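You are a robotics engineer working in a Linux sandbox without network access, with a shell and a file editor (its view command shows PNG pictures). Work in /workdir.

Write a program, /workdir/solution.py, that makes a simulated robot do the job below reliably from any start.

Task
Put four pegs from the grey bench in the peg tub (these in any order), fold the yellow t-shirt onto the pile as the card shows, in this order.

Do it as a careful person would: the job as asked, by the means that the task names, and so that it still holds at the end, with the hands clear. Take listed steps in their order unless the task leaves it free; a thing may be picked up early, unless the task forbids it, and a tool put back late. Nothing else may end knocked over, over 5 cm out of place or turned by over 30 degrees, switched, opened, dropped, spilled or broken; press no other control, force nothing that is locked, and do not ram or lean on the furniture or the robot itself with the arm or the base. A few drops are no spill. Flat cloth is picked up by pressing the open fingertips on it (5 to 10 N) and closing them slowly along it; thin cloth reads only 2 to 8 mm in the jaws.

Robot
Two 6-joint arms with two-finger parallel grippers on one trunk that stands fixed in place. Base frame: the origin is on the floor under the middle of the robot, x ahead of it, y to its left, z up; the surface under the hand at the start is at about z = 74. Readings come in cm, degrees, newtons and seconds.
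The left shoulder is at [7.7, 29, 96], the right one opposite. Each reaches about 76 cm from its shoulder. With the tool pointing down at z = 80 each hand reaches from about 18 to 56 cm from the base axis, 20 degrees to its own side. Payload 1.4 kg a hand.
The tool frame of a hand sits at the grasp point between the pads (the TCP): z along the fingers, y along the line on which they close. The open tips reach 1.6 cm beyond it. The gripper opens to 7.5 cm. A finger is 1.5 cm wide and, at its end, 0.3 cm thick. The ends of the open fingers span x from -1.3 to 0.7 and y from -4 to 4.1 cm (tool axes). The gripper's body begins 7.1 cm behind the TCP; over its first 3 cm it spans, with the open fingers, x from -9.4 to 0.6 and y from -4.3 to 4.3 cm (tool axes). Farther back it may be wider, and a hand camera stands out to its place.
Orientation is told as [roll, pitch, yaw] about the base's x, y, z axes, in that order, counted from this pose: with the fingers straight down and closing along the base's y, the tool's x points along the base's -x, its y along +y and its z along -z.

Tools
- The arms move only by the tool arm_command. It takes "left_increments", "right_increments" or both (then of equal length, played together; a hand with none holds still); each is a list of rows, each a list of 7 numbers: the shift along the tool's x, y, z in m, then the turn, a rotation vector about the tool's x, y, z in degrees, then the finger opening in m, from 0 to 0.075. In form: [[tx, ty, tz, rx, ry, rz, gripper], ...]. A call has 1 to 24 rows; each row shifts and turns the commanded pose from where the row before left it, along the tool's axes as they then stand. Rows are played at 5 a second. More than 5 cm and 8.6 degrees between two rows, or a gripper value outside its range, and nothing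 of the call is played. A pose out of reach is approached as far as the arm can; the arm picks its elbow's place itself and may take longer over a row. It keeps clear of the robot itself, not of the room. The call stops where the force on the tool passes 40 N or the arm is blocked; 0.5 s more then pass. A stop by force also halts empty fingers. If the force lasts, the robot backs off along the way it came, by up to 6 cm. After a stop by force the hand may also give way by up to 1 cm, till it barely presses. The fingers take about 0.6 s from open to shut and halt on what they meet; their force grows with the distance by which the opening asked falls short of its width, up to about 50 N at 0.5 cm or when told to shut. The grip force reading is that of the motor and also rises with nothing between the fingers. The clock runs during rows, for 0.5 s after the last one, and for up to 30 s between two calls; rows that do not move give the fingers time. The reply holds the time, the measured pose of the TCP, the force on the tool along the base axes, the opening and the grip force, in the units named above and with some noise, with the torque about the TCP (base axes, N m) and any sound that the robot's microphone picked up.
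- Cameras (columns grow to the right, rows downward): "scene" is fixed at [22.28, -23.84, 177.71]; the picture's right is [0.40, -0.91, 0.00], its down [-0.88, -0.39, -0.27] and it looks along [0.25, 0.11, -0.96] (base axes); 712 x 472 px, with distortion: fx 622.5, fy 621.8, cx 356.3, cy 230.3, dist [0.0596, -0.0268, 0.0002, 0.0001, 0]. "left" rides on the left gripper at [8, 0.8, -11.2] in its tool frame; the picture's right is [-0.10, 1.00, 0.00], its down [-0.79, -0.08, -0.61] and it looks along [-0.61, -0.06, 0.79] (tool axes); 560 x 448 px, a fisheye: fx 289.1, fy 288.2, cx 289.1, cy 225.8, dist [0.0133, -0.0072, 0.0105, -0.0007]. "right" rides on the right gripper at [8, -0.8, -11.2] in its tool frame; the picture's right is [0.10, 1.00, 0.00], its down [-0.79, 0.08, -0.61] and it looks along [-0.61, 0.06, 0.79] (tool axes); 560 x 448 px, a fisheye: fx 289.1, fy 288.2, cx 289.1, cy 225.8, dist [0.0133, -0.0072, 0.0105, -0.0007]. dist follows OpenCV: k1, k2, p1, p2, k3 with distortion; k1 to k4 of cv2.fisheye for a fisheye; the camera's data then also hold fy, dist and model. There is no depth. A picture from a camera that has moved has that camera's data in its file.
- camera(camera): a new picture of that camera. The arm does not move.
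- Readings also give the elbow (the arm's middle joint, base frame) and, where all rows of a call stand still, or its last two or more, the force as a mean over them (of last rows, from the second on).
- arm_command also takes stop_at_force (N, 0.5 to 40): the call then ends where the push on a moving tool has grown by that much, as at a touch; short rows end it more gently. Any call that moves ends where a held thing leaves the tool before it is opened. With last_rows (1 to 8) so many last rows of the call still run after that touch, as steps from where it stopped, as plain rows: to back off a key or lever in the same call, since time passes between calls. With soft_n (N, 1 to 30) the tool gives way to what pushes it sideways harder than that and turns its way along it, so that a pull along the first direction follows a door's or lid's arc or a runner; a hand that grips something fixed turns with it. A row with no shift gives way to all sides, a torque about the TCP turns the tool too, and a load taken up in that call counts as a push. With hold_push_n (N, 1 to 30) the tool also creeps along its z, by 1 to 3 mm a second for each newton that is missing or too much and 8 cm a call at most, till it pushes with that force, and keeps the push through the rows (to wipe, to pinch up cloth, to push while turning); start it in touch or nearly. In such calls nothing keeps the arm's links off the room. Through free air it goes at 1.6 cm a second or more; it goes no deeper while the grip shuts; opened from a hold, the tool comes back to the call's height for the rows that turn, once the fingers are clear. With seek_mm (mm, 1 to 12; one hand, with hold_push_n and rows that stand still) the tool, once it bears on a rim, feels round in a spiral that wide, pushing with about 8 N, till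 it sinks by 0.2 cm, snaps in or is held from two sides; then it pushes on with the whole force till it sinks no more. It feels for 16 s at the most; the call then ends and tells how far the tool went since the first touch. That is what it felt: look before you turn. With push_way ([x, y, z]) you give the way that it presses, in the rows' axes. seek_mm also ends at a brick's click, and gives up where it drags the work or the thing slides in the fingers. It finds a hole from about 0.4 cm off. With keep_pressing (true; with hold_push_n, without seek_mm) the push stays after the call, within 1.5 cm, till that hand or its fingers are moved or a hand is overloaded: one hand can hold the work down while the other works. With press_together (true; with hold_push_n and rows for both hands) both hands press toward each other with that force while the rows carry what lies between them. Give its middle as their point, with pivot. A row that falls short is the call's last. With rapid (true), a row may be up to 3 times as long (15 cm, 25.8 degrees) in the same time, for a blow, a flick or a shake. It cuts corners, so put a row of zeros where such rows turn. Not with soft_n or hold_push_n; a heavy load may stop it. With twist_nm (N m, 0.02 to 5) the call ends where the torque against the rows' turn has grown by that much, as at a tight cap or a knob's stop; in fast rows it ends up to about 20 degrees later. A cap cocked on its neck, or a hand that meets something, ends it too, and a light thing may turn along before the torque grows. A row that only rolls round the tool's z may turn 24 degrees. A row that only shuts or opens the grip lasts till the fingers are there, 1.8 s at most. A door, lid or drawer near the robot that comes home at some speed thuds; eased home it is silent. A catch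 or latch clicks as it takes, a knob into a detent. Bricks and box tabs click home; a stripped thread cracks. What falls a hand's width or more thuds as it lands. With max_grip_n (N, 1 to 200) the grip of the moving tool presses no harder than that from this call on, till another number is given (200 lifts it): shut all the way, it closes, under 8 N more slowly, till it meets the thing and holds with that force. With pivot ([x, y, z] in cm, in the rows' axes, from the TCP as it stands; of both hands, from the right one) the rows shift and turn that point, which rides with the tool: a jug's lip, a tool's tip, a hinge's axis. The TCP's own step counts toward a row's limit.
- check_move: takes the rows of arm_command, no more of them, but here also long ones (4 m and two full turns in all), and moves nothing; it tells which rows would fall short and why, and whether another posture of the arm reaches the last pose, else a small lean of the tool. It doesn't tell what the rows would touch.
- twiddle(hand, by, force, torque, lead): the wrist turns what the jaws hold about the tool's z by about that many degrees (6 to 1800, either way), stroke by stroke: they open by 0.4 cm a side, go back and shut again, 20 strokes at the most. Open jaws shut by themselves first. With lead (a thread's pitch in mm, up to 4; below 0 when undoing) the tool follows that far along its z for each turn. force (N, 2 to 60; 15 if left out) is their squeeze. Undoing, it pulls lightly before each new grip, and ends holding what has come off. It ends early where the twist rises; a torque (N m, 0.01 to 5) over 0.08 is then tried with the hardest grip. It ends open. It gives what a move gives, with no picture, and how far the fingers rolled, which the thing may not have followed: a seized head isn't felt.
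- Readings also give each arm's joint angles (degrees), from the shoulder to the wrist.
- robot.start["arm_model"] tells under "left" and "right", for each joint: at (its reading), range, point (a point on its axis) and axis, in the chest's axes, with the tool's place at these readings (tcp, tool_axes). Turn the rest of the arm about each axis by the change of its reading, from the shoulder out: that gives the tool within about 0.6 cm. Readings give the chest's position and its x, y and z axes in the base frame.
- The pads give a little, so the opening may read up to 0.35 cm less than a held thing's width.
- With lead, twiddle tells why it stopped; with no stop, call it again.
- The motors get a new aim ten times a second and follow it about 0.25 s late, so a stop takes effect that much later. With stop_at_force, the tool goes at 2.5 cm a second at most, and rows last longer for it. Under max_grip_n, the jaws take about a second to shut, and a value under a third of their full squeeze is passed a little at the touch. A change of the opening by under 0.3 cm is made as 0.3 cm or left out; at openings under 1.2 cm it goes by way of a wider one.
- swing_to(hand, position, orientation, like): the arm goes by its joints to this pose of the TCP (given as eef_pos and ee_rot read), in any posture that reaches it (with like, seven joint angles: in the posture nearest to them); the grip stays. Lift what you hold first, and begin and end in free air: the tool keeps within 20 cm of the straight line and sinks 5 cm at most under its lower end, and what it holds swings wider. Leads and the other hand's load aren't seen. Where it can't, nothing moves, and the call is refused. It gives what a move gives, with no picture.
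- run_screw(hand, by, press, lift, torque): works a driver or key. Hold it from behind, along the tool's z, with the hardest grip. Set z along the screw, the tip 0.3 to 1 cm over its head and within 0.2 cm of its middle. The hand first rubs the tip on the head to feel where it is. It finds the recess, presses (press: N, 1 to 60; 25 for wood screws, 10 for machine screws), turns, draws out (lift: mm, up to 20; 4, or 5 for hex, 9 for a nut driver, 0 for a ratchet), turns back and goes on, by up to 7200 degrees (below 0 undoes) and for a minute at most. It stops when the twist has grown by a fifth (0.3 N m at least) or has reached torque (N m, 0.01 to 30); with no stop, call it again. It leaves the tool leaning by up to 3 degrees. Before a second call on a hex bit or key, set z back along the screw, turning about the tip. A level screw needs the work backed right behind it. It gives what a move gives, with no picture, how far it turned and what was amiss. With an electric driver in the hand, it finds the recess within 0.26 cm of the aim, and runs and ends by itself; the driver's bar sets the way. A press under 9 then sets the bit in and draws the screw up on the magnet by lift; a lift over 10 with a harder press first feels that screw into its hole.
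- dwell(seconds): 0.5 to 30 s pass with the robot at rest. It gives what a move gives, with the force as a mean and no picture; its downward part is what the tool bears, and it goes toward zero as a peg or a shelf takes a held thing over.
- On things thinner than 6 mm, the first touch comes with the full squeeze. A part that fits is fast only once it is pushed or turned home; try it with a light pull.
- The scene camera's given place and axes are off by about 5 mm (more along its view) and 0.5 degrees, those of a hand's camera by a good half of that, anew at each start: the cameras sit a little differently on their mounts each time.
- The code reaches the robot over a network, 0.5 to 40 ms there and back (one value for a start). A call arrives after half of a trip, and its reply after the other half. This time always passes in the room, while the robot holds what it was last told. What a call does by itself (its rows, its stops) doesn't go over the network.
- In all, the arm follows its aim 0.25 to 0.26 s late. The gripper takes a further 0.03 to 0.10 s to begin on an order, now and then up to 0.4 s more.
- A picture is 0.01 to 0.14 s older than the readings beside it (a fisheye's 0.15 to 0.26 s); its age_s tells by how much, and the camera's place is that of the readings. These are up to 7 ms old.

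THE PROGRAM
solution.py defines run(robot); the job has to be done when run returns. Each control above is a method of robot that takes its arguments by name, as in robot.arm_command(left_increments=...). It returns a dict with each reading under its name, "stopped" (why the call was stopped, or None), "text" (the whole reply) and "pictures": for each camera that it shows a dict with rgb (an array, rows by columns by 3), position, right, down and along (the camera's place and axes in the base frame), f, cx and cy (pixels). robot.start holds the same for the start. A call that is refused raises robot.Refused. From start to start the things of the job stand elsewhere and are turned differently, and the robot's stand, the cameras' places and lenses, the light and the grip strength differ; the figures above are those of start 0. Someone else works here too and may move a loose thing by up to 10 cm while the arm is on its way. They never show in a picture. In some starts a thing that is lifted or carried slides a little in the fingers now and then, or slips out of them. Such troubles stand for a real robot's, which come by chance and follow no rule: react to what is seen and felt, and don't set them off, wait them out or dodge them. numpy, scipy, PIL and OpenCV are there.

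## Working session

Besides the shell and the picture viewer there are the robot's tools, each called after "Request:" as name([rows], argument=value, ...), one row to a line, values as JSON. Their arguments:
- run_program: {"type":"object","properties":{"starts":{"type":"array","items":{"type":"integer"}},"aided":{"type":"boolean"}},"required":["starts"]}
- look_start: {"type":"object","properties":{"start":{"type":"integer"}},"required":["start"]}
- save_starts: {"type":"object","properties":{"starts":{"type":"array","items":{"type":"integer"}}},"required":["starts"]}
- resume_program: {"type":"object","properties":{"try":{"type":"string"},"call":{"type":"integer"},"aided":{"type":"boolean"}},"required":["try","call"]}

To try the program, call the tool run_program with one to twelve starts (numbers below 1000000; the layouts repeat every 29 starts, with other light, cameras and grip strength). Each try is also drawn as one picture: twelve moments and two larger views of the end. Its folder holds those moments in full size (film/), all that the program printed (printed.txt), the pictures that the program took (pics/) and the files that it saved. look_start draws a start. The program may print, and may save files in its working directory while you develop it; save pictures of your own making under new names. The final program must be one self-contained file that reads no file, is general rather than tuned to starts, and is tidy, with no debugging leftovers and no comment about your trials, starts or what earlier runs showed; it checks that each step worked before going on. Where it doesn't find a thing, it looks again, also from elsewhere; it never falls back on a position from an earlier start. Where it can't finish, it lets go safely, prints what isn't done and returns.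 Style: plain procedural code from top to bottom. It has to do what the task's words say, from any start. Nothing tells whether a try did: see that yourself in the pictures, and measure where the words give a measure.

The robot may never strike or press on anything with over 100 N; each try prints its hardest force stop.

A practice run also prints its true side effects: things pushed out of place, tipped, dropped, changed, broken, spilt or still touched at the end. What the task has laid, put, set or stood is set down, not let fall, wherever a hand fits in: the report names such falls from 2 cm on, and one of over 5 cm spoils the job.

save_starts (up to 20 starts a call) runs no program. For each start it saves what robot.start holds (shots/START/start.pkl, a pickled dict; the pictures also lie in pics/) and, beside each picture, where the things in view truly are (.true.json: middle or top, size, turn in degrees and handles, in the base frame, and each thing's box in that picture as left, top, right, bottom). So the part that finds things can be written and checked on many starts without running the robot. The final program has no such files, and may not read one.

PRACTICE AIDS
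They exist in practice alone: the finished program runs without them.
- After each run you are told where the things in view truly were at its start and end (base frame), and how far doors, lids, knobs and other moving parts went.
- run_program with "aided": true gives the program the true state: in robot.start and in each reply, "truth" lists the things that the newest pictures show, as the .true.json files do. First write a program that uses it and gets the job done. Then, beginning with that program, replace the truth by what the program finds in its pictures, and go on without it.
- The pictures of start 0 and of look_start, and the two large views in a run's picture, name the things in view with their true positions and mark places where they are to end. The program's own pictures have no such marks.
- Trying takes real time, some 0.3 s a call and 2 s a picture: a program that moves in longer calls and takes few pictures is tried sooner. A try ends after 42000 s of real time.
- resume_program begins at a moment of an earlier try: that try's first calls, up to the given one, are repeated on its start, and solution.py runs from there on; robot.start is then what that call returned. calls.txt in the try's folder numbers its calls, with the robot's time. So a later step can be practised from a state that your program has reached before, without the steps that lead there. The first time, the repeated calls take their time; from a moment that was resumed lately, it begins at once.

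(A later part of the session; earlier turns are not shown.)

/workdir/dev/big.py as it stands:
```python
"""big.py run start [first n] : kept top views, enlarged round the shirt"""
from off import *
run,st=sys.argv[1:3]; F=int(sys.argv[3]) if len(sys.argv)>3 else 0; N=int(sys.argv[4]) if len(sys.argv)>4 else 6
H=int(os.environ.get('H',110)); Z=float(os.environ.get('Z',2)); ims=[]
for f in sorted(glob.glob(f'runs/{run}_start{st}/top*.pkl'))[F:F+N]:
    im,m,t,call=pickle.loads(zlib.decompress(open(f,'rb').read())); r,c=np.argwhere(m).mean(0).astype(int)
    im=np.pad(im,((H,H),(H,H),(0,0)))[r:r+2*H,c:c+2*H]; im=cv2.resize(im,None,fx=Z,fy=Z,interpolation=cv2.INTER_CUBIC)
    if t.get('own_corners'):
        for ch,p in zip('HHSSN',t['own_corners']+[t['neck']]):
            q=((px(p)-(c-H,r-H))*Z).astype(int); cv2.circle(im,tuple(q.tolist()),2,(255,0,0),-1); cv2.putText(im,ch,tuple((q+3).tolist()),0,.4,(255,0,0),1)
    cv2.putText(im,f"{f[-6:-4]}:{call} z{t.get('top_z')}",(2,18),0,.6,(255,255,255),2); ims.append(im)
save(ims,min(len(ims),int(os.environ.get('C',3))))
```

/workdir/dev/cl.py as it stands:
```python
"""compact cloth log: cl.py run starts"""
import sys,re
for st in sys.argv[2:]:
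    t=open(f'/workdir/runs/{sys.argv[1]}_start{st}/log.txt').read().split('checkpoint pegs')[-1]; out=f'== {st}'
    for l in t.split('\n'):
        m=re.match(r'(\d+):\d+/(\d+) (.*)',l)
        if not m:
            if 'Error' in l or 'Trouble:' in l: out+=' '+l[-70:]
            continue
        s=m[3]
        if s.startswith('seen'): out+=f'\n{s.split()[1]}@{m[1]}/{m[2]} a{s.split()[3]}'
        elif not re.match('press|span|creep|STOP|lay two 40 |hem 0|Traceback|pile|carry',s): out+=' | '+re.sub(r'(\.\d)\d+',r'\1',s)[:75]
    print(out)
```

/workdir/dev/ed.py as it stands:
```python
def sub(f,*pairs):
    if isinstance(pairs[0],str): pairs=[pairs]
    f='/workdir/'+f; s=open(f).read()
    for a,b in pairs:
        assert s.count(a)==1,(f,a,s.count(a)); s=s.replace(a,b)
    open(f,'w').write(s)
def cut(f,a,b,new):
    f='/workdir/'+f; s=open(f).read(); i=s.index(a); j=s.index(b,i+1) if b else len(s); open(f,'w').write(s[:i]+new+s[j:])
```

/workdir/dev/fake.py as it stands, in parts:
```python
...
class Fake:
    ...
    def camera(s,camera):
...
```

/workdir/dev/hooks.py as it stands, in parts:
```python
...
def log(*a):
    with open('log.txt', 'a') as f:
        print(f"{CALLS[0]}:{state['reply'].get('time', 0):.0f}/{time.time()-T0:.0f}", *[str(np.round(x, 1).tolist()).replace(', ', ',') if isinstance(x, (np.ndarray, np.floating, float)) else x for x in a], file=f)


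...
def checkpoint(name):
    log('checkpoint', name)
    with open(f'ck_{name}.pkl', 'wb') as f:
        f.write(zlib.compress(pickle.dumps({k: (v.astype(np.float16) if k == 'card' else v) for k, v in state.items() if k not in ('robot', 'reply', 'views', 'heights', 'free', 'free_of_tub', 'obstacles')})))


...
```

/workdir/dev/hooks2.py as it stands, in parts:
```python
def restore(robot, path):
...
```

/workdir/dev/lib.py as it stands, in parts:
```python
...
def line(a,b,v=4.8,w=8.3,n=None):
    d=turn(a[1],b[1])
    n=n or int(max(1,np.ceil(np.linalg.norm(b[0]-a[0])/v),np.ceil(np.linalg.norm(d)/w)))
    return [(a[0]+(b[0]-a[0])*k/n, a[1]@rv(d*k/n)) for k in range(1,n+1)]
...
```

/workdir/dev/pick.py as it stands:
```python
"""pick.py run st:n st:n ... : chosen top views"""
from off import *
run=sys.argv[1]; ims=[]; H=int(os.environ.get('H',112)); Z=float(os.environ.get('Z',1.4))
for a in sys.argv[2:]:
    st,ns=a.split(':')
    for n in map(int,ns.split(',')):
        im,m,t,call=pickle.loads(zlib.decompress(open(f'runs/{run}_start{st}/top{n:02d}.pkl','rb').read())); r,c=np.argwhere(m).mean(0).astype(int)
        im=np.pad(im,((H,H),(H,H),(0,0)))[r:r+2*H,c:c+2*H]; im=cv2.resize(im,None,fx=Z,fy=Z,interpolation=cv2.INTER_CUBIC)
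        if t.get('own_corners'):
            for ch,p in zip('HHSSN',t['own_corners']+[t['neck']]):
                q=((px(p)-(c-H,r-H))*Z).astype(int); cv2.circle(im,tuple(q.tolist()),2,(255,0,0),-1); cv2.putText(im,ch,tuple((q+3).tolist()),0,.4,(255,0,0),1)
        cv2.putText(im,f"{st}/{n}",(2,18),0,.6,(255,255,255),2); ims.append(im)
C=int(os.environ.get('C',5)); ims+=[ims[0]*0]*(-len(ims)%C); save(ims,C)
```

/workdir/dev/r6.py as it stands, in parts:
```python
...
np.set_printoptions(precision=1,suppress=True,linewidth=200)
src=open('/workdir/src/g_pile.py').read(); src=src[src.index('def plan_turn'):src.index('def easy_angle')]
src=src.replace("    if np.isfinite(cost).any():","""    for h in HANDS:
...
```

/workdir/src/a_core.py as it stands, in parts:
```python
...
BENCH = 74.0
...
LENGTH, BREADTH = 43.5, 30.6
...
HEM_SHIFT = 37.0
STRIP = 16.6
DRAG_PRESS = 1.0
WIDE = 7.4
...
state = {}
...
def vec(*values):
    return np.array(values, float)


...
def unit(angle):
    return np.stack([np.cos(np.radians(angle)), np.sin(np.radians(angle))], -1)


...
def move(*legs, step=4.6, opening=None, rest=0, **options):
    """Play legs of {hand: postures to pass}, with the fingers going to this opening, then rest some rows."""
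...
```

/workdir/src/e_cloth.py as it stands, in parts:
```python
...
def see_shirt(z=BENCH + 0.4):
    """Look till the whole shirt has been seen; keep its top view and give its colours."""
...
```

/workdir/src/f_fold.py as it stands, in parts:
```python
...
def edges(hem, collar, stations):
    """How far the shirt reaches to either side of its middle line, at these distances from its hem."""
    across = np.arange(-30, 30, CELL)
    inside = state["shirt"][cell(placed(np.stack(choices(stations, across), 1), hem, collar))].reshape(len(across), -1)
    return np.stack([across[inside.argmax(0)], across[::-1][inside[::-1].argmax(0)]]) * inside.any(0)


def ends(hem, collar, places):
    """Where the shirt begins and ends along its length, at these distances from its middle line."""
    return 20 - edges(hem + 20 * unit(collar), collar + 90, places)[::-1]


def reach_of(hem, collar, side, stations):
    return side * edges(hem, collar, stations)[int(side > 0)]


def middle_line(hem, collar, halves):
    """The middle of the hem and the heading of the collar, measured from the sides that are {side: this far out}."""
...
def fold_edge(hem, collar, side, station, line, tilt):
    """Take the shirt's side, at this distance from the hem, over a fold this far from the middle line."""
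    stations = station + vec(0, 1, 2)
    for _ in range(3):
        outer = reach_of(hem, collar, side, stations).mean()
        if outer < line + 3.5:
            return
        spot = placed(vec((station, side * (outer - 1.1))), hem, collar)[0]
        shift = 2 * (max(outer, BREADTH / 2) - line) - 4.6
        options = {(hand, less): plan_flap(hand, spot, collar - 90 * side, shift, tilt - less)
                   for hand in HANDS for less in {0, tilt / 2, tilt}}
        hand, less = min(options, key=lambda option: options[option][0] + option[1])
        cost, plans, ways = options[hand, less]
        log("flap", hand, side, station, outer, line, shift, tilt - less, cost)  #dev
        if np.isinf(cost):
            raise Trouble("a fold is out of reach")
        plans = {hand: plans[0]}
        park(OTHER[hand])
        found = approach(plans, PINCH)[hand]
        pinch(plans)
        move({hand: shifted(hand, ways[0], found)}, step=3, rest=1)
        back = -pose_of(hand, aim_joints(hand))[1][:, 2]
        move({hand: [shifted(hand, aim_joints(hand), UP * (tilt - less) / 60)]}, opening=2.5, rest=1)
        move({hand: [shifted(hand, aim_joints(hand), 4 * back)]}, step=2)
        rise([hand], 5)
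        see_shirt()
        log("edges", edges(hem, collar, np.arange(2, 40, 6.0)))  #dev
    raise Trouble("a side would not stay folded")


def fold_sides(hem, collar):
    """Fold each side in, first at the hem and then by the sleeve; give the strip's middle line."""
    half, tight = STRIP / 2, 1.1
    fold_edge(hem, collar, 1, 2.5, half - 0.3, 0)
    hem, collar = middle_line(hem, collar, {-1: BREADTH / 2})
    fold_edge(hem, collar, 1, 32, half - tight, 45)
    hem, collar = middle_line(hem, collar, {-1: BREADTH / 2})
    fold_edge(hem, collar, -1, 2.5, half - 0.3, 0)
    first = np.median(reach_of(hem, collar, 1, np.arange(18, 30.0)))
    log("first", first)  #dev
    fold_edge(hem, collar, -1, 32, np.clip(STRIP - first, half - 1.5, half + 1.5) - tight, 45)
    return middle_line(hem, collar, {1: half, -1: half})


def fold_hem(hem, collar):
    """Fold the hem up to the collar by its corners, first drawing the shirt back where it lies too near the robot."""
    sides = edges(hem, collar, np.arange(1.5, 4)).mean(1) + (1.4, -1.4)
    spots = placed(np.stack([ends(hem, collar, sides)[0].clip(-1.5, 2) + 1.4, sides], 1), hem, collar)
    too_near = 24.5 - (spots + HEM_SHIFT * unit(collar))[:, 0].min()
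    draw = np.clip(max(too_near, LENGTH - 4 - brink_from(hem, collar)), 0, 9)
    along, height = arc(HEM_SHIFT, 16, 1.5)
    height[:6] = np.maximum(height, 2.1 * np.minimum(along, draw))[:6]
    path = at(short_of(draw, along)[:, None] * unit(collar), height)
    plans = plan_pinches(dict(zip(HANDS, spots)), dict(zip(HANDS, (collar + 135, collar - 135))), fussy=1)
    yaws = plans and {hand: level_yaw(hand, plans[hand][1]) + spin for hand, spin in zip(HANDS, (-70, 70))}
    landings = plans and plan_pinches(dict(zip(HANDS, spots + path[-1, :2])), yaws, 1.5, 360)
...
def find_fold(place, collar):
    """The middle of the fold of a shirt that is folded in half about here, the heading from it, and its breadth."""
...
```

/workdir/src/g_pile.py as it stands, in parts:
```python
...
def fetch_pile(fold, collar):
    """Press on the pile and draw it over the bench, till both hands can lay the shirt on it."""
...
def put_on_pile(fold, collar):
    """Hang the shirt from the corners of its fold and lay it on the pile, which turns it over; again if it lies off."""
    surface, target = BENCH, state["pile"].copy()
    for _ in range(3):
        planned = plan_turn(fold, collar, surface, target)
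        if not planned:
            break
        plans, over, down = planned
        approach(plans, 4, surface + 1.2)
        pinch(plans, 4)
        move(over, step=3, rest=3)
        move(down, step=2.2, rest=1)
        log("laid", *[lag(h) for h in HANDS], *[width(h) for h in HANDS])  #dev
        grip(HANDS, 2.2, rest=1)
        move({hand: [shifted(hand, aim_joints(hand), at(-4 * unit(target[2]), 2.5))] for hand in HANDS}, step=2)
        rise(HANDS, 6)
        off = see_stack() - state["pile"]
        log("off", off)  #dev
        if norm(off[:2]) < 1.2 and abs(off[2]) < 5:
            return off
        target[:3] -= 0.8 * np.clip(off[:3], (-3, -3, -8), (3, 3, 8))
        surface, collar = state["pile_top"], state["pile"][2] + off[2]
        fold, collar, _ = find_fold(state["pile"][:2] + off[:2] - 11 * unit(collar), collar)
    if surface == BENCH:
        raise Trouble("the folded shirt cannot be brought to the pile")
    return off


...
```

```bash
cd /workdir; python3 dev/cl.py 030 127 136 128 | cut -c1-330
```

```text
== 127
1@211/421 a297 | strip right [38.0,-23.8] 90.0 -0.5 | shifts [-0.5,0.0,0.0] | shut 0.2
2@237/713 a671 | pair [[32.5,20.8],[36.3,-22.5]] False | shifts [0.0,0.2,0.0] [-0.5,-0.2,0.0] | shut 0.2 0.6 | taut 45.5 False | lay two 45.5 [25.2,-1.8] 0.0 0.0
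3@274/1155 a821 | face up False 242.9 True | shifts [0.0,0.0,0.0] [-0.2,-0.2,0.0] | shut 0.7 0.2 | taut 31.6 False | lay two 31.6 [25.2,-1.8] 0.0 0.0
4@313/1573 a1173 | hem 1.2 | face up False -3.0 True | shifts [0.0,0.0,0.0] [0.0,-0.2,0.0] | shut 0.7 0.3 | taut 29.1 True
5@346/2003 a1244 | flat [[2.0,14.0],[4.0,14.0],[6.0,14.0],[39.0,-6.0]] 0 | hem 2.0 | face up True 183.5 False | strip right [39.8,27.5] -90.0 -0.6 | shifts [0.0,0.2,0.0] | shut 0.3
6@370/2177 a503 | pair [[44.0,28.2],[30.3,-10.9]] False | shifts [0.0,0.0,0.0] [-0.2,-0.2,0.0] | shut 0.7 0.7 | taut 43.2 False | lay two 43.2 [25.2,-1.8] 0.0 0.0
7@403/2568 a653 | pair [[46.9,2.5],[23.1,-24.0]] False | shifts [0.2,0.0,0.0] [-0.2,0.0,0.0] | shut 0.4 0.8 | taut 33.6 False | lay two 33.6 [25.2,-1.8] 0.0 0.0
8@435/2917 a891 | pair [[57.2,-10.0],[31.7,-21.6]] False | shifts [0.5,-2.0,0.0] [-0.5,-0.2,0.0] | shut 0.4 0.5 | taut 32.0 False | lay two 32.0 [25.2,-1.8] 0.0 0.0
9@473/3331 a1075 | hem 2.2 | face up True -76.6 True | shifts [0.0,0.0,0.0] [0.0,0.0,0.0] | shut 0.3 0.2 | trouble the hands cannot take the cloth that way
10@507/3436 a1134 | hem 2.2 | face up True 7.2 True | shifts [-0.5,0.0,0.0] [0.0,0.0,0.0] | shut 0.5 0.3 | taut 34.1 False | lay two 34.1 [25.2,-1.8] 0.0 0.0
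11@544/3785 a1253 | hem 1.8 | face up True -73.0 True | shifts [0.2,0.0,0.0] [-0.2,0.2,0.0] | shut 0.4 0.3 | taut 28.8 True
12@583/4183 a1234 | flat [[2.0,14.0],[4.0,14.0],[6.0,14.0],[39.0,6.0],[39.0,-6.0]] 0 | hem 2.0 | face up False 186.4 True | shifts [1.0,0.2,0.0] [0.0,-0.2,0.0] | shut 0.3 0.4 | taut 29.3 True
13@622/4636 a1207 | flat [[39.0,-6.0]] 0 | hem 2.0 | face up False 185.4 True | shifts [0.8,0.0,0.0] [0.0,0.0,0.0] | shut 0.4 0.2 | taut 27.7 True
14@651/4892 a1188 | flat [[34.0,-14.0],[38.5,0.0],[39.0,6.0]] 0 | hem 1.7 | face up False 186.7 True | strip right [38.8,-23.8] 90.0 -0.5 | shifts [0.0,0.0,0.0] | shut 0.3
15@672/5038 a651 | pair [[51.4,16.5],[36.8,-24.4]] False | shifts [0.0,0.0,0.0] [-0.5,-0.2,0.0] | shut 0.3 0.3 | taut 41.0 False | lay two 41.0 [25.2,-1.8] 0.0 0.0
16@701/5355 a751 | pair [[24.5,19.0],[46.3,-16.2]] False | shifts [0.0,0.0,0.0] [-0.2,-0.2,0.0] | shut 0.4 0.3 | taut 39.0 False | lay two 39.0 [25.2,-1.8] 0.0 0.0
17@738/5628 a978 | hem 2.7 | face up False 97.1 True | shifts [-0.2,-1.0,0.0] [0.2,-0.2,0.0] | shut 0.2 0.3 | taut 31.9 False | lay two 31.9 [25.2,-1.8] 0.0 0.0
18@772/5836 a1161 | hem 1.6 | face up False -0.4 True | shifts [0.0,0.0,0.0] [0.0,0.0,0.0] | shut 0.3 0.2 | taut 28.9 True
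19@810/6077 a1118 | flat [[2.0,-14.0],[4.0,-14.0],[30.0,-14.0],[32.0,-14.0],[34.0,-14.0],[32.0, | face up True 252.9 False | strip right [39.8,27.5] -90.0 -0.6 | shifts [0.0,0.0,0.0] | shut 0.4
20@835/6186 a518 | pair [[40.8,30.1],[25.8,-12.5]] False | lay two 40.9 [25.2,-1.8] 0.0 0.0 | shifts [-0.2,0.2,0.0] [-0.2,0.0,0.0] | shut 0.3 0.6 | taut 46.1 False | lay two 46.1 [25.2,-1.8] 0.0 0.0
21@869/6494 a866 | pair [[50.9,9.0],[22.4,-25.2]] False | shifts [0.2,0.2,0.0] [-0.2,0.0,0.0] | shut 0.3 0.5 | taut 42.2 False | lay two 42.2 [25.2,-1.8] 0.0 0.0
22@902/6707 a900 | hem 2.5 | face up False 177.2 True | shifts [0.5,0.0,0.0] [0.0,-0.2,0.0] | shut 0.3 0.5 | taut 28.6 True
23@933/6910 a1327 | flat [] 0 | hem 2.7 | face up True 184.7 False | strip right [39.8,27.5] -90.0 -0.6 | shifts [-0.2,0.5,0.0] | shut 0.0 | shut 0.4
24@962/7065 a389 | pair [[41.7,30.6],[39.0,-15.0]] False | lay two 41.2 [25.2,-1.8] 0.0 0.0 | shifts [0.0,0.2,0.0] [-0.5,-0.5,0.0] | shut 0.4 0.5 | taut 40.4 False | lay two 40.4 [25.2,-1.8] 0.0 0.0
25@994/7282 a638 | face up False 175.9 True | shifts [0.2,0.0,0.0] [-0.2,0.0,0.0] | shut 0.2 0.4 | taut 32.7 False | lay two 32.7 [25.2,-1.8] 0.0 0.0
26@1031/7477 a1164 | face up True 269.1 True | shifts [0.2,0.0,0.0] [0.0,0.0,0.0] | shut 0.5 0.2 | trouble the hands cannot take the cloth that way <run_path>.Trouble: the hands cannot take the cloth that way     if time.time() - T0 > LIMIT: raise TimeoutError TimeoutError
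== 136
1@213/412 a293 | strip right [45.0,22.5] -90.0 -0.4 | shifts [-0.2,0.0,0.0] | shut 0.3
2@240/722 a535 | pair [[47.2,26.0],[52.7,-14.6]] False | shifts [-0.5,0.0,0.0] [0.0,-0.5,0.0] | shut 0.8 0.2 | taut 41.4 False | lay two 41.4 [68.8,2.2] 175.0 14.9
3@275/1187 a744 | pair [[68.8,23.2],[45.9,2.2]] False | shifts [0.0,0.0,0.0] [0.0,0.0,0.0] | shut 0.2 0.2 | taut 33.4 False | lay two 33.4 [33.8,0.2] -5.0 15.6
4@311/1489 a1209 | hem 1.7 | face up True 77.9 True | shifts [0.0,-0.5,0.0] [0.0,-0.8,0.0] | shut 0.3 0.2 | taut 29.2 True
5@342/1897 a1150 | flat [[2.0,-14.0],[4.0,-14.0],[6.0,-14.0],[32.0,-14.0],[34.0,-14.0],[34.0,- | face up False 173.4 True | shifts [0.5,0.0,0.0] [0.2,-0.8,0.0] | shut 0.2 0.2 | taut 30.2 False | lay two 30.2 [33.8,0.2] -5.0 15.3
6@380/2203 a1220 | face up True -0.5 True | shifts [0.0,-0.8,0.0] [0.0,-0.5,0.0] | shut 0.6 0.4 | taut 25.4 True
7@417/2610 a1059 | flat [[2.0,-14.0],[4.0,-14.0],[6.0,-14.0],[32.0,-14.0],[34.0,-14.0],[34.0,- | hem 1.2 | face up False 177.2 True | shifts [0.5,-0.2,0.0] [0.2,-0.5,0.0] | shut 0.4 0.4 | taut 25.5 True
8@456/2965 a1009 | flat [[2.0,-14.0],[32.0,-14.0],[34.0,-14.0],[32.0,-12.0],[34.0,-12.0],[32.0 | hem 1.7 | face up False 178.3 True | shifts [0.0,0.0,0.0] [0.2,-0.5,0.0] | shut 0.2 0.4 | taut 25.1 True
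9@495/3271 a1094 | flat [[2.0,-14.0],[4.0,-14.0],[34.0,-14.0],[34.0,-12.0],[34.0,-10.0],[34.0, | hem 1.8 | face up False 183.1 True | strip right [44.2,-25.5] 90.0 -0.4 | shifts [0.2,-0.5,0.0] | shut 0.3
10@518/3416 a644 | pair [[52.0,16.1],[47.6,-24.5]] False | shifts [-0.5,0.2,0.0] [0.0,-0.5,0.0] | shut 0.3 0.3 | taut 45.8 False | lay two 45.8 [68.2,-3.2] 175.0 14.3
11@555/3746 a860 | pair [[72.7,18.8],[46.3,-6.0]] False | shifts [0.2,0.0,0.0] [0.0,0.0,0.0] | shut 0.3 0.3 | taut 38.1 False | lay two 38.1 [68.8,2.2] 175.0 15.6
12@591/3948 a904 | pair [[46.4,16.7],[68.0,-19.4]] False | shifts [-0.2,0.0,0.0] [0.8,-0.5,0.0] | shut 0.3 0.3 | taut 51.9 False | lay two 51.9 [68.2,-3.2] 175.0 13.7
13@630/4339 a751 | pair [[71.5,22.7],[47.6,-13.9]] False | lay two 40.1 [68.8,2.2] 175.0 15.1 | shifts [0.2,0.0,0.0] [-0.2,-0.2,0.0] | shut 0.4 0.3 | taut 45.0 False | lay two 45.0 [68.2,-3.2] 175.0 14.4
14@666/4747 a945 | hem 2.5 | face up False -11.5 True | shifts [-0.2,-0.2,0.0] [-0.2,-0.2,0.0] | shut 0.3 0.3 | taut 29.0 True
15@695/4990 a1186 | flat [[34.0,14.0],[39.0,-6.0]] 0 | hem 2.5 | face up True 178.1 False | strip right [44.8,22.8] -90.0 -0.4 | shifts [0.0,-0.5,0.0] | shut 0.2
16@718/5229 a565 | pair [[45.8,23.7],[39.3,-22.4]] False | lay two 42.7 [68.2,-3.2] 175.0 14.7 | shifts [-0.2,0.0,0.0] [-0.2,-0.2,0.0] | shut 0.2 0.4 | taut 48.0 False | lay two 48.0 [68.8,2.2] 175.0 14.0
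17@755/5523 a742 | hem 1.2 | face up False -49.3 True | shifts [-0.2,0.2,0.0] [0.2,-0.2,0.0] | shut 0.2 0.0 | shut 0.2 0.0 | shut 0.2 0.2 | taut 26.4 True
18@802/5945 a337 | flat [[20.0,-14.0],[22.0,-14.0],[24.0,-14.0],[26.0,-14.0],[28.0,-14.0],[30. | strip right [45.0,22.5] -90.0 -0.4 | shifts [-0.2,-0.8,0.0] | shut 0.6
19@827/6181 a451 | pair [[42.8,26.2],[44.3,-16.4]] False | lay two 40.6 [68.8,2.2] 175.0 15.0 | shifts [-0.2,-0.2,0.0] [0.0,-0.5,0.0] | shut 0.6 0.3 | taut 49.1 False | lay two 49.1 [68.8,2.2] 175.0 13.9
20@864/6431 a827 | pair [[70.5,27.6],[46.7,-3.2]] False | shifts [0.0,0.0,0.0] [-0.2,0.0,0.0] | shut 0.3 0.3 | taut 41.5 False | lay two 41.5 [68.8,2.2] 175.0 14.9
21@901/6636 a1043 | hem 1.7 | face up False 1.0 True | shifts [-0.2,0.0,0.0] [-0.2,-0.2,0.0] | shut 0.3 0.3 | taut 29.9 False | lay two 29.9 [33.8,0.2] -5.0 15.3
22@939/6791 a1251 | hem 2.2 | face up False -3.5 True | shifts [0.0,-0.2,0.0] [0.0,0.0,0.0] | shut 0.3 0.4 | taut 29.5 True
23@979/6974 a1137 | flat [[34.0,-14.0],[34.0,10.0],[34.0,12.0],[32.0,14.0],[34.0,14.0],[32.0,16 | hem 2.7 | face up True 180.1 False | strip right [44.8,22.8] -90.0 -0.4 | shifts [0.0,-0.2,0.0] | shut 0.3
24@1003/7103 a491 | pair [[43.0,23.1],[39.3,-20.4]] False | shifts [-0.2,0.0,0.0] [-0.2,-0.2,0.0] | shut 0.4 0.6 | taut 47.2 False | lay two 47.2 [68.2,-3.2] 175.0 14.1
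25@1040/7310 a700 | pair [[52.3,3.9],[67.8,-26.4]] False | shifts [0.0,0.0,0.0] [0.0,-0.5,0.0] | shut 0.4 0.5 | taut 41.2 False | lay two 41.2 [68.8,2.2] 175.0 14.9     if time.time() - T0 > LIMIT: raise TimeoutError TimeoutError
== 128
1@218/415 a298 | strip right [47.2,17.2] -90.0 -0.6 | shifts [0.0,0.0,0.0] | shut 0.3
2@238/838 a364 | strip right [47.2,17.2] -90.0 -0.6 | shifts [-0.2,0.0,0.0] | shut 0.7 | strip right [47.2,17.2] -90.0 -0.6 | shifts [-0.2,0.0,0.0] | shut 0.2
3@270/1263 a504 | strip right [47.2,17.2] -90.0 -0.6 | shifts [0.0,-0.2,0.0] | shut 0.5
4@293/1539 a504 | pair [[48.5,19.1],[48.3,-26.5]] False | lay two 41.0 [29.5,-2.5] 0.0 5.7 | shifts [0.0,0.0,0.0] [0.2,-0.2,0.0] | shut 0.6 0.5 | taut 46.0 False | lay two 46.0 [29.5,-2.5] 0.0 5.7
5@331/2016 a736 | pair [[29.5,19.1],[56.7,-7.7]] False | shifts [0.0,0.0,0.0] [0.0,0.0,0.0] | shut 0.5 0.3 | taut 41.5 False | lay two 41.5 [29.5,-2.5] 0.0 5.7
6@371/2379 a801 | hem 1.2 | face up False 188.4 True | shifts [0.0,0.2,0.0] [0.2,-0.2,0.0] | shut 0.2 0.3 | taut 29.0 True
7@412/2681 a1205 | flat [[2.0,14.0]] 0 | hem 2.0 | face up False 177.9 True | shifts [0.0,0.2,0.0] [0.0,0.0,0.0] | shut 0.4 0.3 | taut 26.4 True
8@454/3048 a1180 | flat [[32.0,16.3]] 0 | hem 2.0 | face up False 181.4 True | shifts [0.0,0.0,0.0] [-0.5,-0.2,0.0] | shut 0.3 0.2 | taut 26.4 True
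9@496/3365 a1180 | flat [[2.0,-14.0],[24.0,-14.0],[2.0,14.0],[4.0,14.0],[24.0,14.0],[32.0,16.3 | hem 1.3 | face up False 186.0 True | strip right [51.8,-32.8] 90.0 -0.6 | shifts [-0.2,0.2,0.0] | shut 0.2
10@519/3512 a518 | pair [[45.0,9.3],[53.2,-32.1]] False | shifts [-0.2,-0.5,0.0] [-0.2,0.0,0.0] | shut 0.5 0.4 | taut 41.0 False | lay two 41.0 [29.5,-2.5] 0.0 5.7
11@557/3839 a709 | pair [[30.0,19.7],[54.4,-12.5]] False | shifts [-0.2,0.0,0.0] [0.0,0.0,0.0] | shut 0.6 0.0 | shut 0.6 0.4 | taut 41.6 False | lay two 41.6 [29.5,-2.5] 0.0 5.7
12@599/4398 a845 | hem 2.2 | face up False 191.1 True | shifts [0.2,0.2,0.0] [0.2,0.0,0.0] | shut 0.3 0.2 | taut 29.0 True
13@641/4791 a1180 | flat [[2.0,-14.0],[4.0,-14.0],[6.0,-14.0],[8.0,-14.0],[10.0,-14.0],[12.0,-1 | hem 2.2 | face up False 179.2 True | shifts [0.2,0.2,0.0] [-0.2,0.0,0.0] | shut 0.2 0.2 | taut 23.5 True
14@682/5078 a1080 | flat [[2.0,-14.0],[4.0,-14.0],[6.0,-14.0],[8.0,-14.0],[10.0,-14.0],[12.0,-1 | pair [[69.2,11.7],[27.6,3.2]] False | shifts [0.0,0.0,0.0] [0.2,0.2,0.0] | shut 0.5 0.3 | taut 36.1 False | lay two 36.1 [29.5,-2.5] 0.0 5.7
15@719/5383 a888 | pair [[56.8,-15.2],[27.4,-20.2]] False | shifts [0.5,-0.5,0.0] [0.2,0.0,0.0] | shut 0.3 0.4 | trouble the hands cannot take the cloth that way
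16@753/5593 a893 | strip right [47.2,17.2] -90.0 -0.6 | shifts [0.0,0.0,0.0] | shut 0.6 | strip left [41.8,30.8] -90.0 -0.5 | shifts [-0.2,0.0,0.0] | shut 0.2
17@789/5852 a492 | strip right [47.2,17.2] -90.0 -0.6 | shifts [0.0,0.0,0.0] | shut 0.6
18@811/6036 a537 | strip right [47.2,17.2] -90.0 -0.6 | shifts [-0.2,0.0,0.0] | shut 0.2
19@838/6188 a531 | pair [[47.0,18.3],[51.2,-23.1]] False | shifts [0.0,0.2,0.0] [-0.5,0.2,0.0] | shut 0.2 0.6 | taut 48.5 False | lay two 48.5 [29.5,-2.5] 0.0 5.6
20@874/6459 a807 | pair [[55.7,7.9],[29.0,-28.2]] False | lay two 40.4 [29.5,-2.5] 0.0 5.6 | shifts [0.2,0.2,0.0] [0.0,0.0,0.0] | shut 0.3 0.5 | taut 42.2 False | lay two 42.2 [29.5,-2.5] 0.0 5.7
21@913/6759 a759 | hem 2.7 | face up False 178.6 True | shifts [0.0,0.0,0.0] [0.0,0.0,0.0] | shut 0.2 0.4 | taut 29.9 False | lay two 29.9 [29.5,-2.5] 0.0 5.9
22@950/6952 a1038 | hem 2.5 | face up False -1.9 True | shifts [0.0,-0.2,0.0] [0.0,0.0,0.0] | shut 0.7 0.8 | taut 26.1 True
23@989/7201 a1163 | flat [[2.0,-14.0],[6.0,-14.0],[8.0,-14.0],[10.0,-14.0],[12.0,-14.0],[14.0,- | hem 1.3 | face up True 184.1 False | strip right [48.5,16.2] -90.0 -0.6 | shifts [0.0,0.2,0.0] | shut 0.4
24@1013/7303 a404 | strip right [47.2,17.2] -90.0 -0.6 | shifts [0.0,0.0,0.0] | shut 0.3
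25@1039/7424 a521 | strip right [47.2,17.2] -90.0 -0.6 | shifts [0.0,0.0,0.0] | shut 0.2     if time.time() - T0 > LIMIT: raise TimeoutError TimeoutError
```

```bash
cd /workdir; H=108 Z=1.4 C=5 python3 dev/pick.py 030 127:4,5,11,12,13 127:22,23 136:4,5,14 136:15,22,23 128:6,7 128:8,12,13 124:5,6
```

```text
(no output)
```

View /workdir/tmp/s.png

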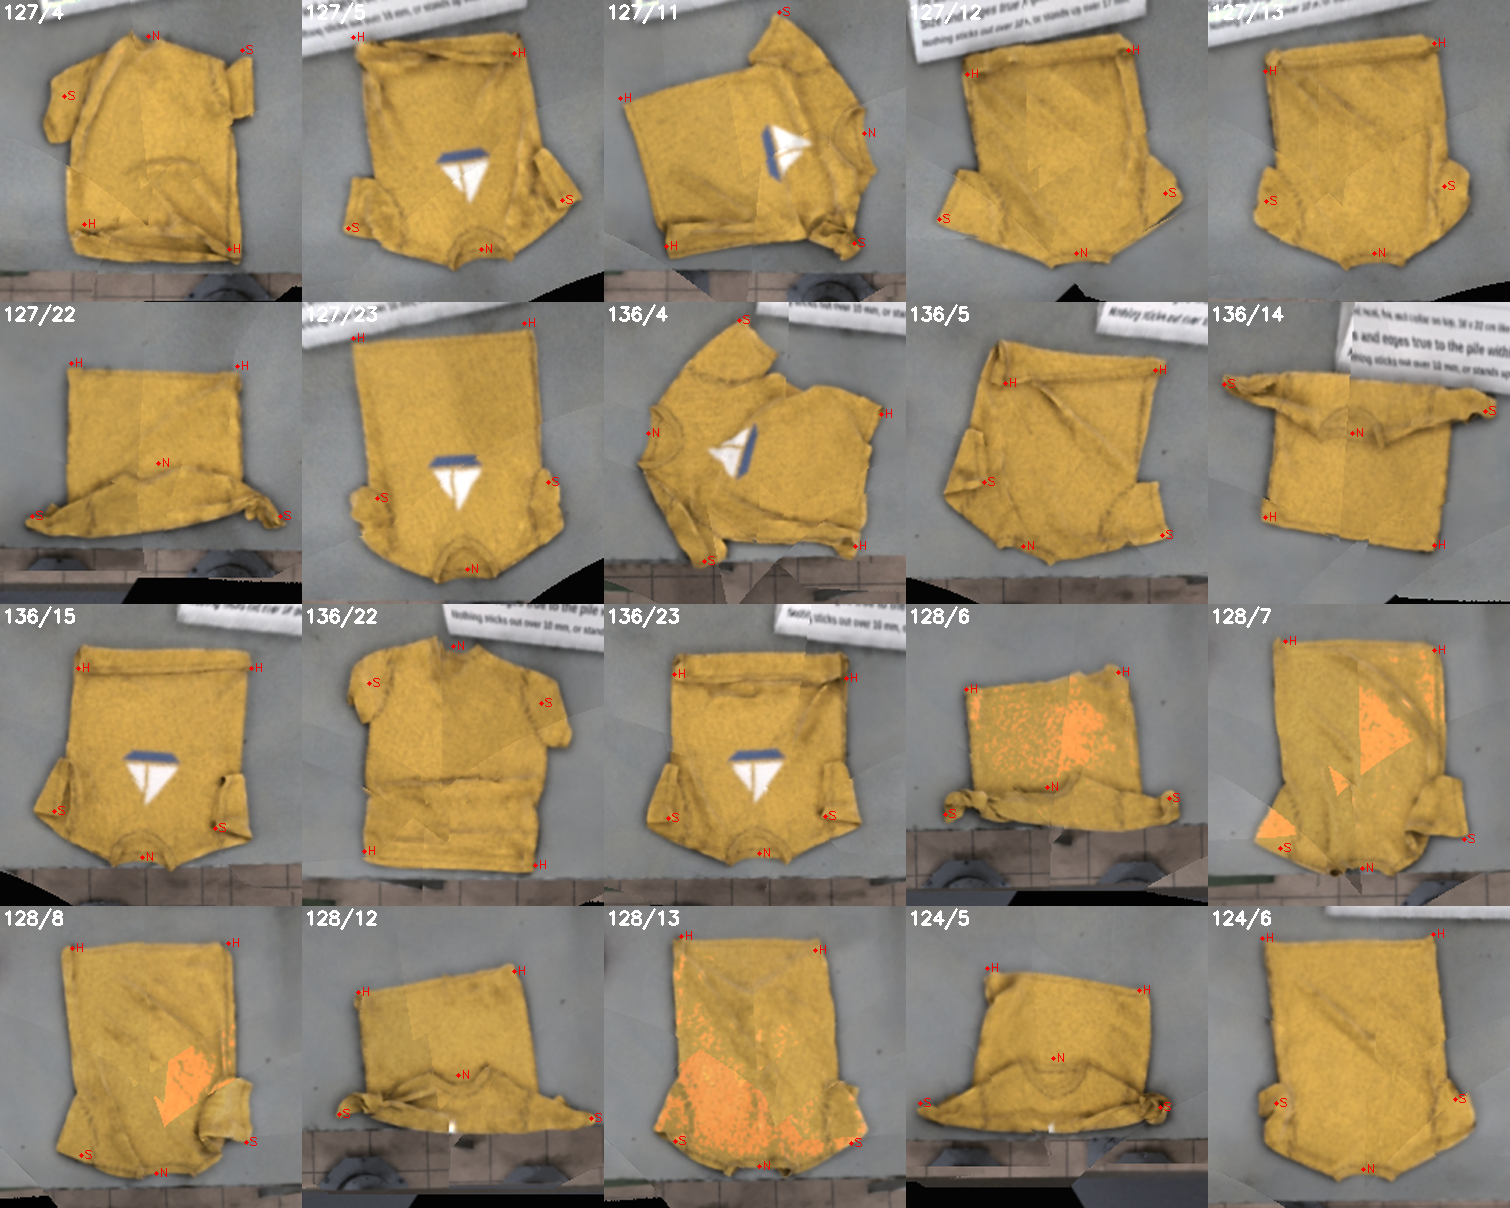

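```bash
cd /workdir; cat dev/hooks2.py; sed -n 1,40p dev/y4.py; cat dev/ed.py; sed -n 366,372p runs/030_start124/calls.txt | cut -c1-150; grep -n "checkpoint" runs/030_start124/log.txt runs/030_start129/log.txt
```

```text
def restore(robot, path):
    robot = Counted(robot)
    robot.start = dict(robot.start, pictures=pickle.load(open('/workdir/shots/0/start.pkl', 'rb'))['pictures'])
    wake(robot)
    saved = pickle.loads(zlib.decompress(open(path, 'rb').read()))
    state.update({k: v for k, v in saved.items() if k not in ('aim', 'opening', 'kept', 'truth')}); state['card'] = state['card'].astype(float); state['heap'] = 0
    map_things()
    row = lambda h: [[0, 0, -0.01, 0, 0, 0, round(state['opening'][h] / 100, 4) * (width(h) > 1.2)]] * 2
    state['reply'] = state['robot'].arm_command(left_increments=row('left'), right_increments=row('right'), stop_at_force=0.5)
    log('resync', state['reply']['stopped'])
    state['aim'] = {hand: read_pose(hand) for hand in HANDS}
    state['opening'] = {h: min(width(h), 7.5) * (width(h) > 1.2) for h in HANDS}
    log('lag', lag('left'), lag('right'))


def keep_views():
    state['robot'].camera(camera='scene')
    state['robot'].camera(camera='right')


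def side_view(hand, target, far=22, height=81):
    """a low picture of a place, for my own eyes"""
    park(OTHER[hand])
    facing = bearing(hand, target)
    for tilt in (100, 90, 80, 70, 60):
        for z in (height, height + 3, height + 6):
            axes = tool(facing + 180, tilt, facing)
            for ax in (tool(facing + 90, tilt, facing), tool(facing - 90, tilt, facing), tool(facing, tilt - 20)):
                joints = solve(hand, at(target - far * unit(facing), z), ax)
                if leeway(hand, joints) > 0.5:
                    travel({hand: joints}, opening=0, rest=2); snapshot(hand); log('side view', tilt, z, joints); return
    log('no side view')


def tell(tag):
    log(tag, *[(n[7:11], np.round(t['centre'], 1).tolist(), t.get('yaw'), t.get('top_z'), t.get('corners')) for n in ('folded green t-shirt', 'folded blue t-shirt', 'yellow t-shirt') for t in true(n)])


def on_top():
    state["shirt"] = norm(GRID - state["pile"][:2]) < 5
    see_shirt(state["pile_top"] + 1.5); tell('on pile')
    log('box', *box_of(state["shirt"]), state["pile"])


def run(robot):
    restore(robot, '/workdir/runs/016_start12/ck_pegs.pkl')
    try:
        state["shirt"] = norm(GRID - (45, 8)) < 5
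        see_shirt()
        hem, collar = middle_line(vec(66, 8), 180, {1: 15.3, -1: 15.3}); log('line', hem, collar)
        state["spread"] = vec(66, 2), 180
        sides = edges(hem, collar, np.arange(1.5, 4)).mean(1) + (2.2, -2.2)
        spots = placed(np.stack([vec(1.3, 1.3), sides], 1), hem, collar)
        lay_by_hem(plan_pinches(dict(zip(HANDS, spots)), dict.fromkeys(HANDS, collar), fussy=1))
        see_shirt()
        hem, collar = middle_line(*state["spread"], {1: 15.3, -1: 15.3}); log('line', hem, collar)
        log('edges', edges(hem, collar, np.arange(2, 40, 6.)))
        for side, station, line, halves in ((1, 2.5, 8, {1: 15.3, -1: 15.3}), (1, 32, 8.2, {-1: 15.3}), (-1, 2.5, 8, {1: 9.2}), (-1, 32, 8.2, {1: 9.2})):
            hem, collar = middle_line(hem, collar, halves); log('line', hem, collar)
            fold_edge(hem, collar, side, station, line)
            see_shirt(); log('edges', edges(hem, collar, np.arange(2, 40, 6.)))
        checkpoint('sides')
        hem, collar = middle_line(hem, collar, {1: 9.2, -1: 9.2}); log('line', hem, collar)
        fold_hem(hem, collar)
        see_shirt(BENCH + 1); log('edges', edges(hem, collar, np.arange(22, 44, 3.)), ends(hem, collar, np.arange(-8, 9, 4.))); tell('packet')
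        fold = placed(np.array([[np.median(ends(hem, collar, np.arange(-6, 7.))[0]), np.median(edges(hem, collar, np.arange(25, 30.)).mean(0))]]), hem, collar)[0]
        fold = vec(43, 2) if fold[0] > 55 else fold
        slide_pile(vec(49, -27), 0); tell('docked')
        checkpoint('hem')
        put_on_pile(fold, collar)
        on_top()
        checkpoint('pile')
def sub(f,*pairs):
    if isinstance(pairs[0],str): pairs=[pairs]
    f='/workdir/'+f; s=open(f).read()
    for a,b in pairs:
        assert s.count(a)==1,(f,a,s.count(a)); s=s.replace(a,b)
    open(f,'w').write(s)
def cut(f,a,b,new):
    f='/workdir/'+f; s=open(f).read(); i=s.index(a); j=s.index(b,i+1) if b else len(s); open(f,'w').write(s[:i]+new+s[j:])
366 578.3 s arm_command
367 581.4 s arm_command
368 582.5 s dwell
369 582.5 s camera
370 585.9 s arm_command
371 590.2 s arm_command
372 591.2 s dwell
runs/030_start124/log.txt:9:97:145/229 checkpoint known
runs/030_start124/log.txt:30:203:287/402 checkpoint pegs
runs/030_start124/log.txt:85:369:582/2330 checkpoint flat
runs/030_start124/log.txt:113:474:762/2908 checkpoint sides
runs/030_start124/log.txt:120:495:806/3123 checkpoint hem
runs/030_start124/log.txt:132:514:832/3156 checkpoint docked
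runs/030_start124/log.txt:140:535:877/3515 checkpoint pile
runs/030_start129/log.txt:9:97:141/204 checkpoint known
runs/030_start129/log.txt:30:203:287/393 checkpoint pegs
runs/030_start129/log.txt:88:364:559/2345 checkpoint flat
runs/030_start129/log.txt:117:479:740/2830 checkpoint sides
runs/030_start129/log.txt:125:501:786/3020 checkpoint hem
runs/030_start129/log.txt:132:510:801/3039 checkpoint docked
runs/030_start129/log.txt:141:534:843/3362 checkpoint pile
```

```bash
cd /workdir
python3 - <<'E'
import sys; sys.path.insert(0,'dev')
from ed import *
sub('src/a_core.py','STRIP = 16.6\n','AT_HEM, AT_SLEEVE = 6.8, 9.3\n')
sub('src/f_fold.py',
 ('''this distance from the hem, over a fold this far from the middle line."""''','''this distance from the hem, over a fold that is to lie this far from the middle line."""'''),
 ('if outer < line + 3.5:','if outer < line + 3:'),
 ('shift = 2 * (max(outer, BREADTH / 2) - line) - 4.6','shift = 2 * (max(outer, BREADTH / 2) - line) - 3.8'),
 ('collar - 90 * side, shift','collar - 86 * side, shift'))
cut('src/f_fold.py','def fold_sides','def fold_hem','''def fold_sides(hem, collar):
    """Fold each side in, at the hem so far that the chest will hide it, then by the sleeve; give the middle line."""
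    fold_edge(hem, collar, 1, 2.5, AT_HEM, 0)
    hem, collar = middle_line(hem, collar, {-1: BREADTH / 2})
    fold_edge(hem, collar, 1, 33, AT_SLEEVE, 45)
    hem, collar = middle_line(hem, collar, {-1: BREADTH / 2})
    fold_edge(hem, collar, -1, 2.5, AT_HEM, 0)
    first = np.median(reach_of(hem, collar, 1, np.arange(28, 37.0)))
    log("first", first)  #dev
    fold_edge(hem, collar, -1, 33, AT_SLEEVE + np.clip(AT_SLEEVE - first, -1.2, 1.2), 45)
    return middle_line(hem, collar, {1: AT_SLEEVE, -1: AT_SLEEVE})


''')
sub('src/f_fold.py','''    sides = edges(hem, collar, np.arange(1.5, 4)).mean(1) + (1.4, -1.4)
''','''    sides = edges(hem, collar, np.arange(1.5, 4)).mean(1)
    sides = sides.mean() + max(np.ptp(sides) / 2 - 1.4, 5.6) * vec(-1, 1)
''')
sub('src/g_pile.py','''        move(over, step=3, rest=3)
        move(down, step=2.2, rest=1)
''','''        move(over, step=3, rest=3)
        state["robot"].camera(camera="scene")  #dev
        move(down, step=2.2, rest=1)
''')
E
cat > dev/z1.py <<'E'


def run(robot):
    restore(robot, '/workdir/runs/030_start124/ck_flat.pkl')
    try:
        see_shirt()
        hem, collar = middle_line(*state["spread"], {1: BREADTH / 2, -1: BREADTH / 2})
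        hem, collar = fold_sides(hem, collar)
        checkpoint("sides")
        fold_hem(hem, collar)
        see_shirt(BENCH + 1.2)
        fold, collar, breadth = find_fold(hem + ends(hem, collar, np.zeros(1))[0] * unit(collar), collar)
        log("packet", fold, collar, breadth, edges(fold, collar, np.arange(1, 24, 3.0)), ends(fold, collar, np.arange(-8, 9, 4.0)))
        checkpoint("hem")
        fetch_pile(fold, collar)
        checkpoint("docked")
        off = put_on_pile(fold, collar)
        checkpoint("pile")
    except Exception:
        log(traceback.format_exc())
E
dev/mk.sh hooks2 z1
```

```text
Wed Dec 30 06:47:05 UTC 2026
```

Request:
resume_program(try="030_start124", call=368, aided=true)

```text
start 124: the program ran to its end; ended at 843 s after 162 calls; force stops 1, the hardest at 40 N; side effects: wash pile was pushed out of place; wash pile is still touched; picture: runs/031_start124/film.png
truly, at the start (base frame, cm): peg middle [33.7, 15.3, 74.8], turned -19.0 degrees; peg tub middle [47.2, 23.9, 76.3], turned -98.0 degrees; peg middle [29.9, 22.8, 74.8], turned 20.0 degrees; peg middle [33.5, 6.6, 74.8], turned -5.0 degrees; peg middle [48.0, 9.2, 74.8], turned 145.0 degrees; yellow t-shirt middle [47.5, -21.9, 76.2], its own corners (two of the hem, then the upper outer ends) [[42.7, -24.7, 74.3], [47.8, -21.3, 74.2], [51.3, -27.7, 74.1], [42.0, -10.9, 74.2]], the middle of its top edge [51.7, -18.0, 74.2], 22% lying open
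truly, at the end (base frame, cm): peg middle [46.4, 43.3, 75.2], turned -16.0 degrees; peg tub middle [46.1, 41.9, 76.3], turned -100.0 degrees; peg middle [46.1, 40.5, 75.2], turned -10.0 degrees; peg middle [46.5, 43.6, 76.8], turned 162.0 degrees; peg middle [46.3, 40.7, 76.8], turned -10.0 degrees; yellow t-shirt middle [39.1, 1.2, 75.5], its own corners (two of the hem, then the upper outer ends) [[28.3, -0.3, 74.2], [30.7, -2.3, 74.6], [41.3, -7.3, 77.3], [41.0, 15.4, 74.2]], the middle of its top edge [29.9, 2.2, 74.2], 28% lying open; folded green t-shirt middle [44.3, -29.0, 77.1], turned -89.0 degrees; folded blue t-shirt middle [44.2, -30.0, 75.0], turned -92.0 degrees; folding card middle [82.2, -14.2, 87.3], turned -92.0 degrees
```

```bash
cd /workdir; cat runs/031_start124/log.txt | cut -c1-260 | tail -50; python3 dev/big.py 031 124 0 6
```

```text
71:688/1406 shifts [0.2,0.0,0.0]
73:690/1412 press [0.2,0.4,0.5]
74:691/1418 shut 0.3
89:717/1489 seen 4 area 817 0.6 78.8
89:717/1489 edges [[-7.2,-7.8,-10.0,-14.2,-17.8,-18.5,-9.8],[4.0,5.5,6.8,7.8,10.2,8.8,8.0]]
89:717/1489 first 9.0
89:717/1489 flap right -1 33 15.9 9.6 8.8 45 6.6
94:728/1498 shifts [0.2,0.5,0.0]
96:731/1509 press [-0.4,0.4,0.3]
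97:732/1526 press [-0.4,0.4,0.5]
98:737/1615 shut 0.4
117:770/1695 seen 5 area 742 0.5 78.8
117:770/1695 edges [[-7.2,-8.0,-10.8,-12.0,-15.5,-10.8,-10.0],[4.5,5.5,6.8,7.5,9.8,8.0,6.8]]
117:770/1695 checkpoint sides
117:770/1695 hem fold [-5.2,6.0] [[65.9,8.5],[66.4,-2.7]] 0.0 True True
123:781/1706 shifts [0.0,0.0,0.0] [0.0,-0.2,0.0]
125:783/1719 press [0.2,0.4,0.6] [-0.4,0.5,0.4]
126:784/1732 shut 0.0 0.3
128:787/1764 press [0.0,0.3,0.7]
129:788/1778 shut 0.2 0.3
141:814/1865 seen 6 area 392 0.3 78.7
141:814/1865 packet [46.7,2.8] 181.4 23.7 [[-9.8,-11.8,-12.5,-8.0,-7.0,-6.2,-2.8,-0.0],[11.0,11.5,11.5,11.5,11.5,10.2,7.8,0.0]] [[-0.2,-0.2,0.8,-0.2,-0.5],[10.0,18.2,20.2,19.2,18.8]]
141:814/1865 checkpoint hem
141:814/1866 dock [43.8,-27.8] 0.0 27.4
143:819/1871 press [-0.1,0.3,0.5]
144:820/1873 press [-0.1,0.3,0.9]
145:822/1877 dragged right [46.2,-52.8] [-1.4,13.9] [0.9,-1.4,1.0]
149:826/1882 pile [45.9,-40.4] 1.6 20.8 17.7
149:826/1882 slid ('gree', [46.8, -40.6, 77.1], -89.0, None, None) ('blue', [46.7, -41.5, 75.0], -91.0, None, None) ('t-sh', [39.1, 1.2, 75.5], None, 78.7, [[47.8, -8.2, 76.2], [46.2, 13.4, 75.7], [28.7, 7.5, 74.3], [27.5, -5.2, 76.4]])
151:829/1886 press [-0.1,0.5,0.5]
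152:830/1887 press [-0.1,0.5,0.9]
153:832/1892 dragged right [45.9,-40.4] [-2.3,13.8] [-0.2,-1.8,1.2]
160:839/1900 pile [43.2,-28.9] 1.5 21.2 17.8
160:839/1900 slid ('gree', [44.3, -29.0, 77.1], -89.0, None, None) ('blue', [44.2, -30.0, 75.0], -92.0, None, None) ('t-sh', [39.1, 1.2, 75.5], None, 78.7, [[47.8, -8.2, 76.2], [46.2, 13.4, 75.7], [28.7, 7.5, 74.3], [27.5, -5.2, 76.4]])
160:839/1901 dock [50.8,-17.5] 10.0 32.0
162:843/1905 STOP stopped in row 4 (right hand): the force on the tool passed its limit at 40 N (the readings are from after the stop); the commanded pose is now the measured one []
162:843/1905 Traceback (most recent call last):
  File "solution.py", line 2019, in run
    fetch_pile(fold, collar)
    ~~~~~~~~~~^^^^^^^^^^^^^^
  File "solution.py", line 1798, in fetch_pile
    press({hand: way[0]}, DRAG_PRESS)
    ~~~~~^^^^^^^^^^^^^^^^^^^^^^^^^^^^
  File "solution.py", line 1135, in press
    move({hand: [goals[hand]] for hand in goals}, step=2, rest=1)
    ~~~~^^^^^^^^^^^^^^^^^^^^^^^^^^^^^^^^^^^^^^^^^^^^^^^^^^^^^^^^^
  File "solution.py", line 342, in move
    raise Trouble(state["reply"]["stopped"] or "a move fell short")
<run_path>.Trouble: stopped in row 4 (right hand): the force on the tool passed its limit at 40 N (the readings are from after the stop); the commanded pose is now the measured one
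```

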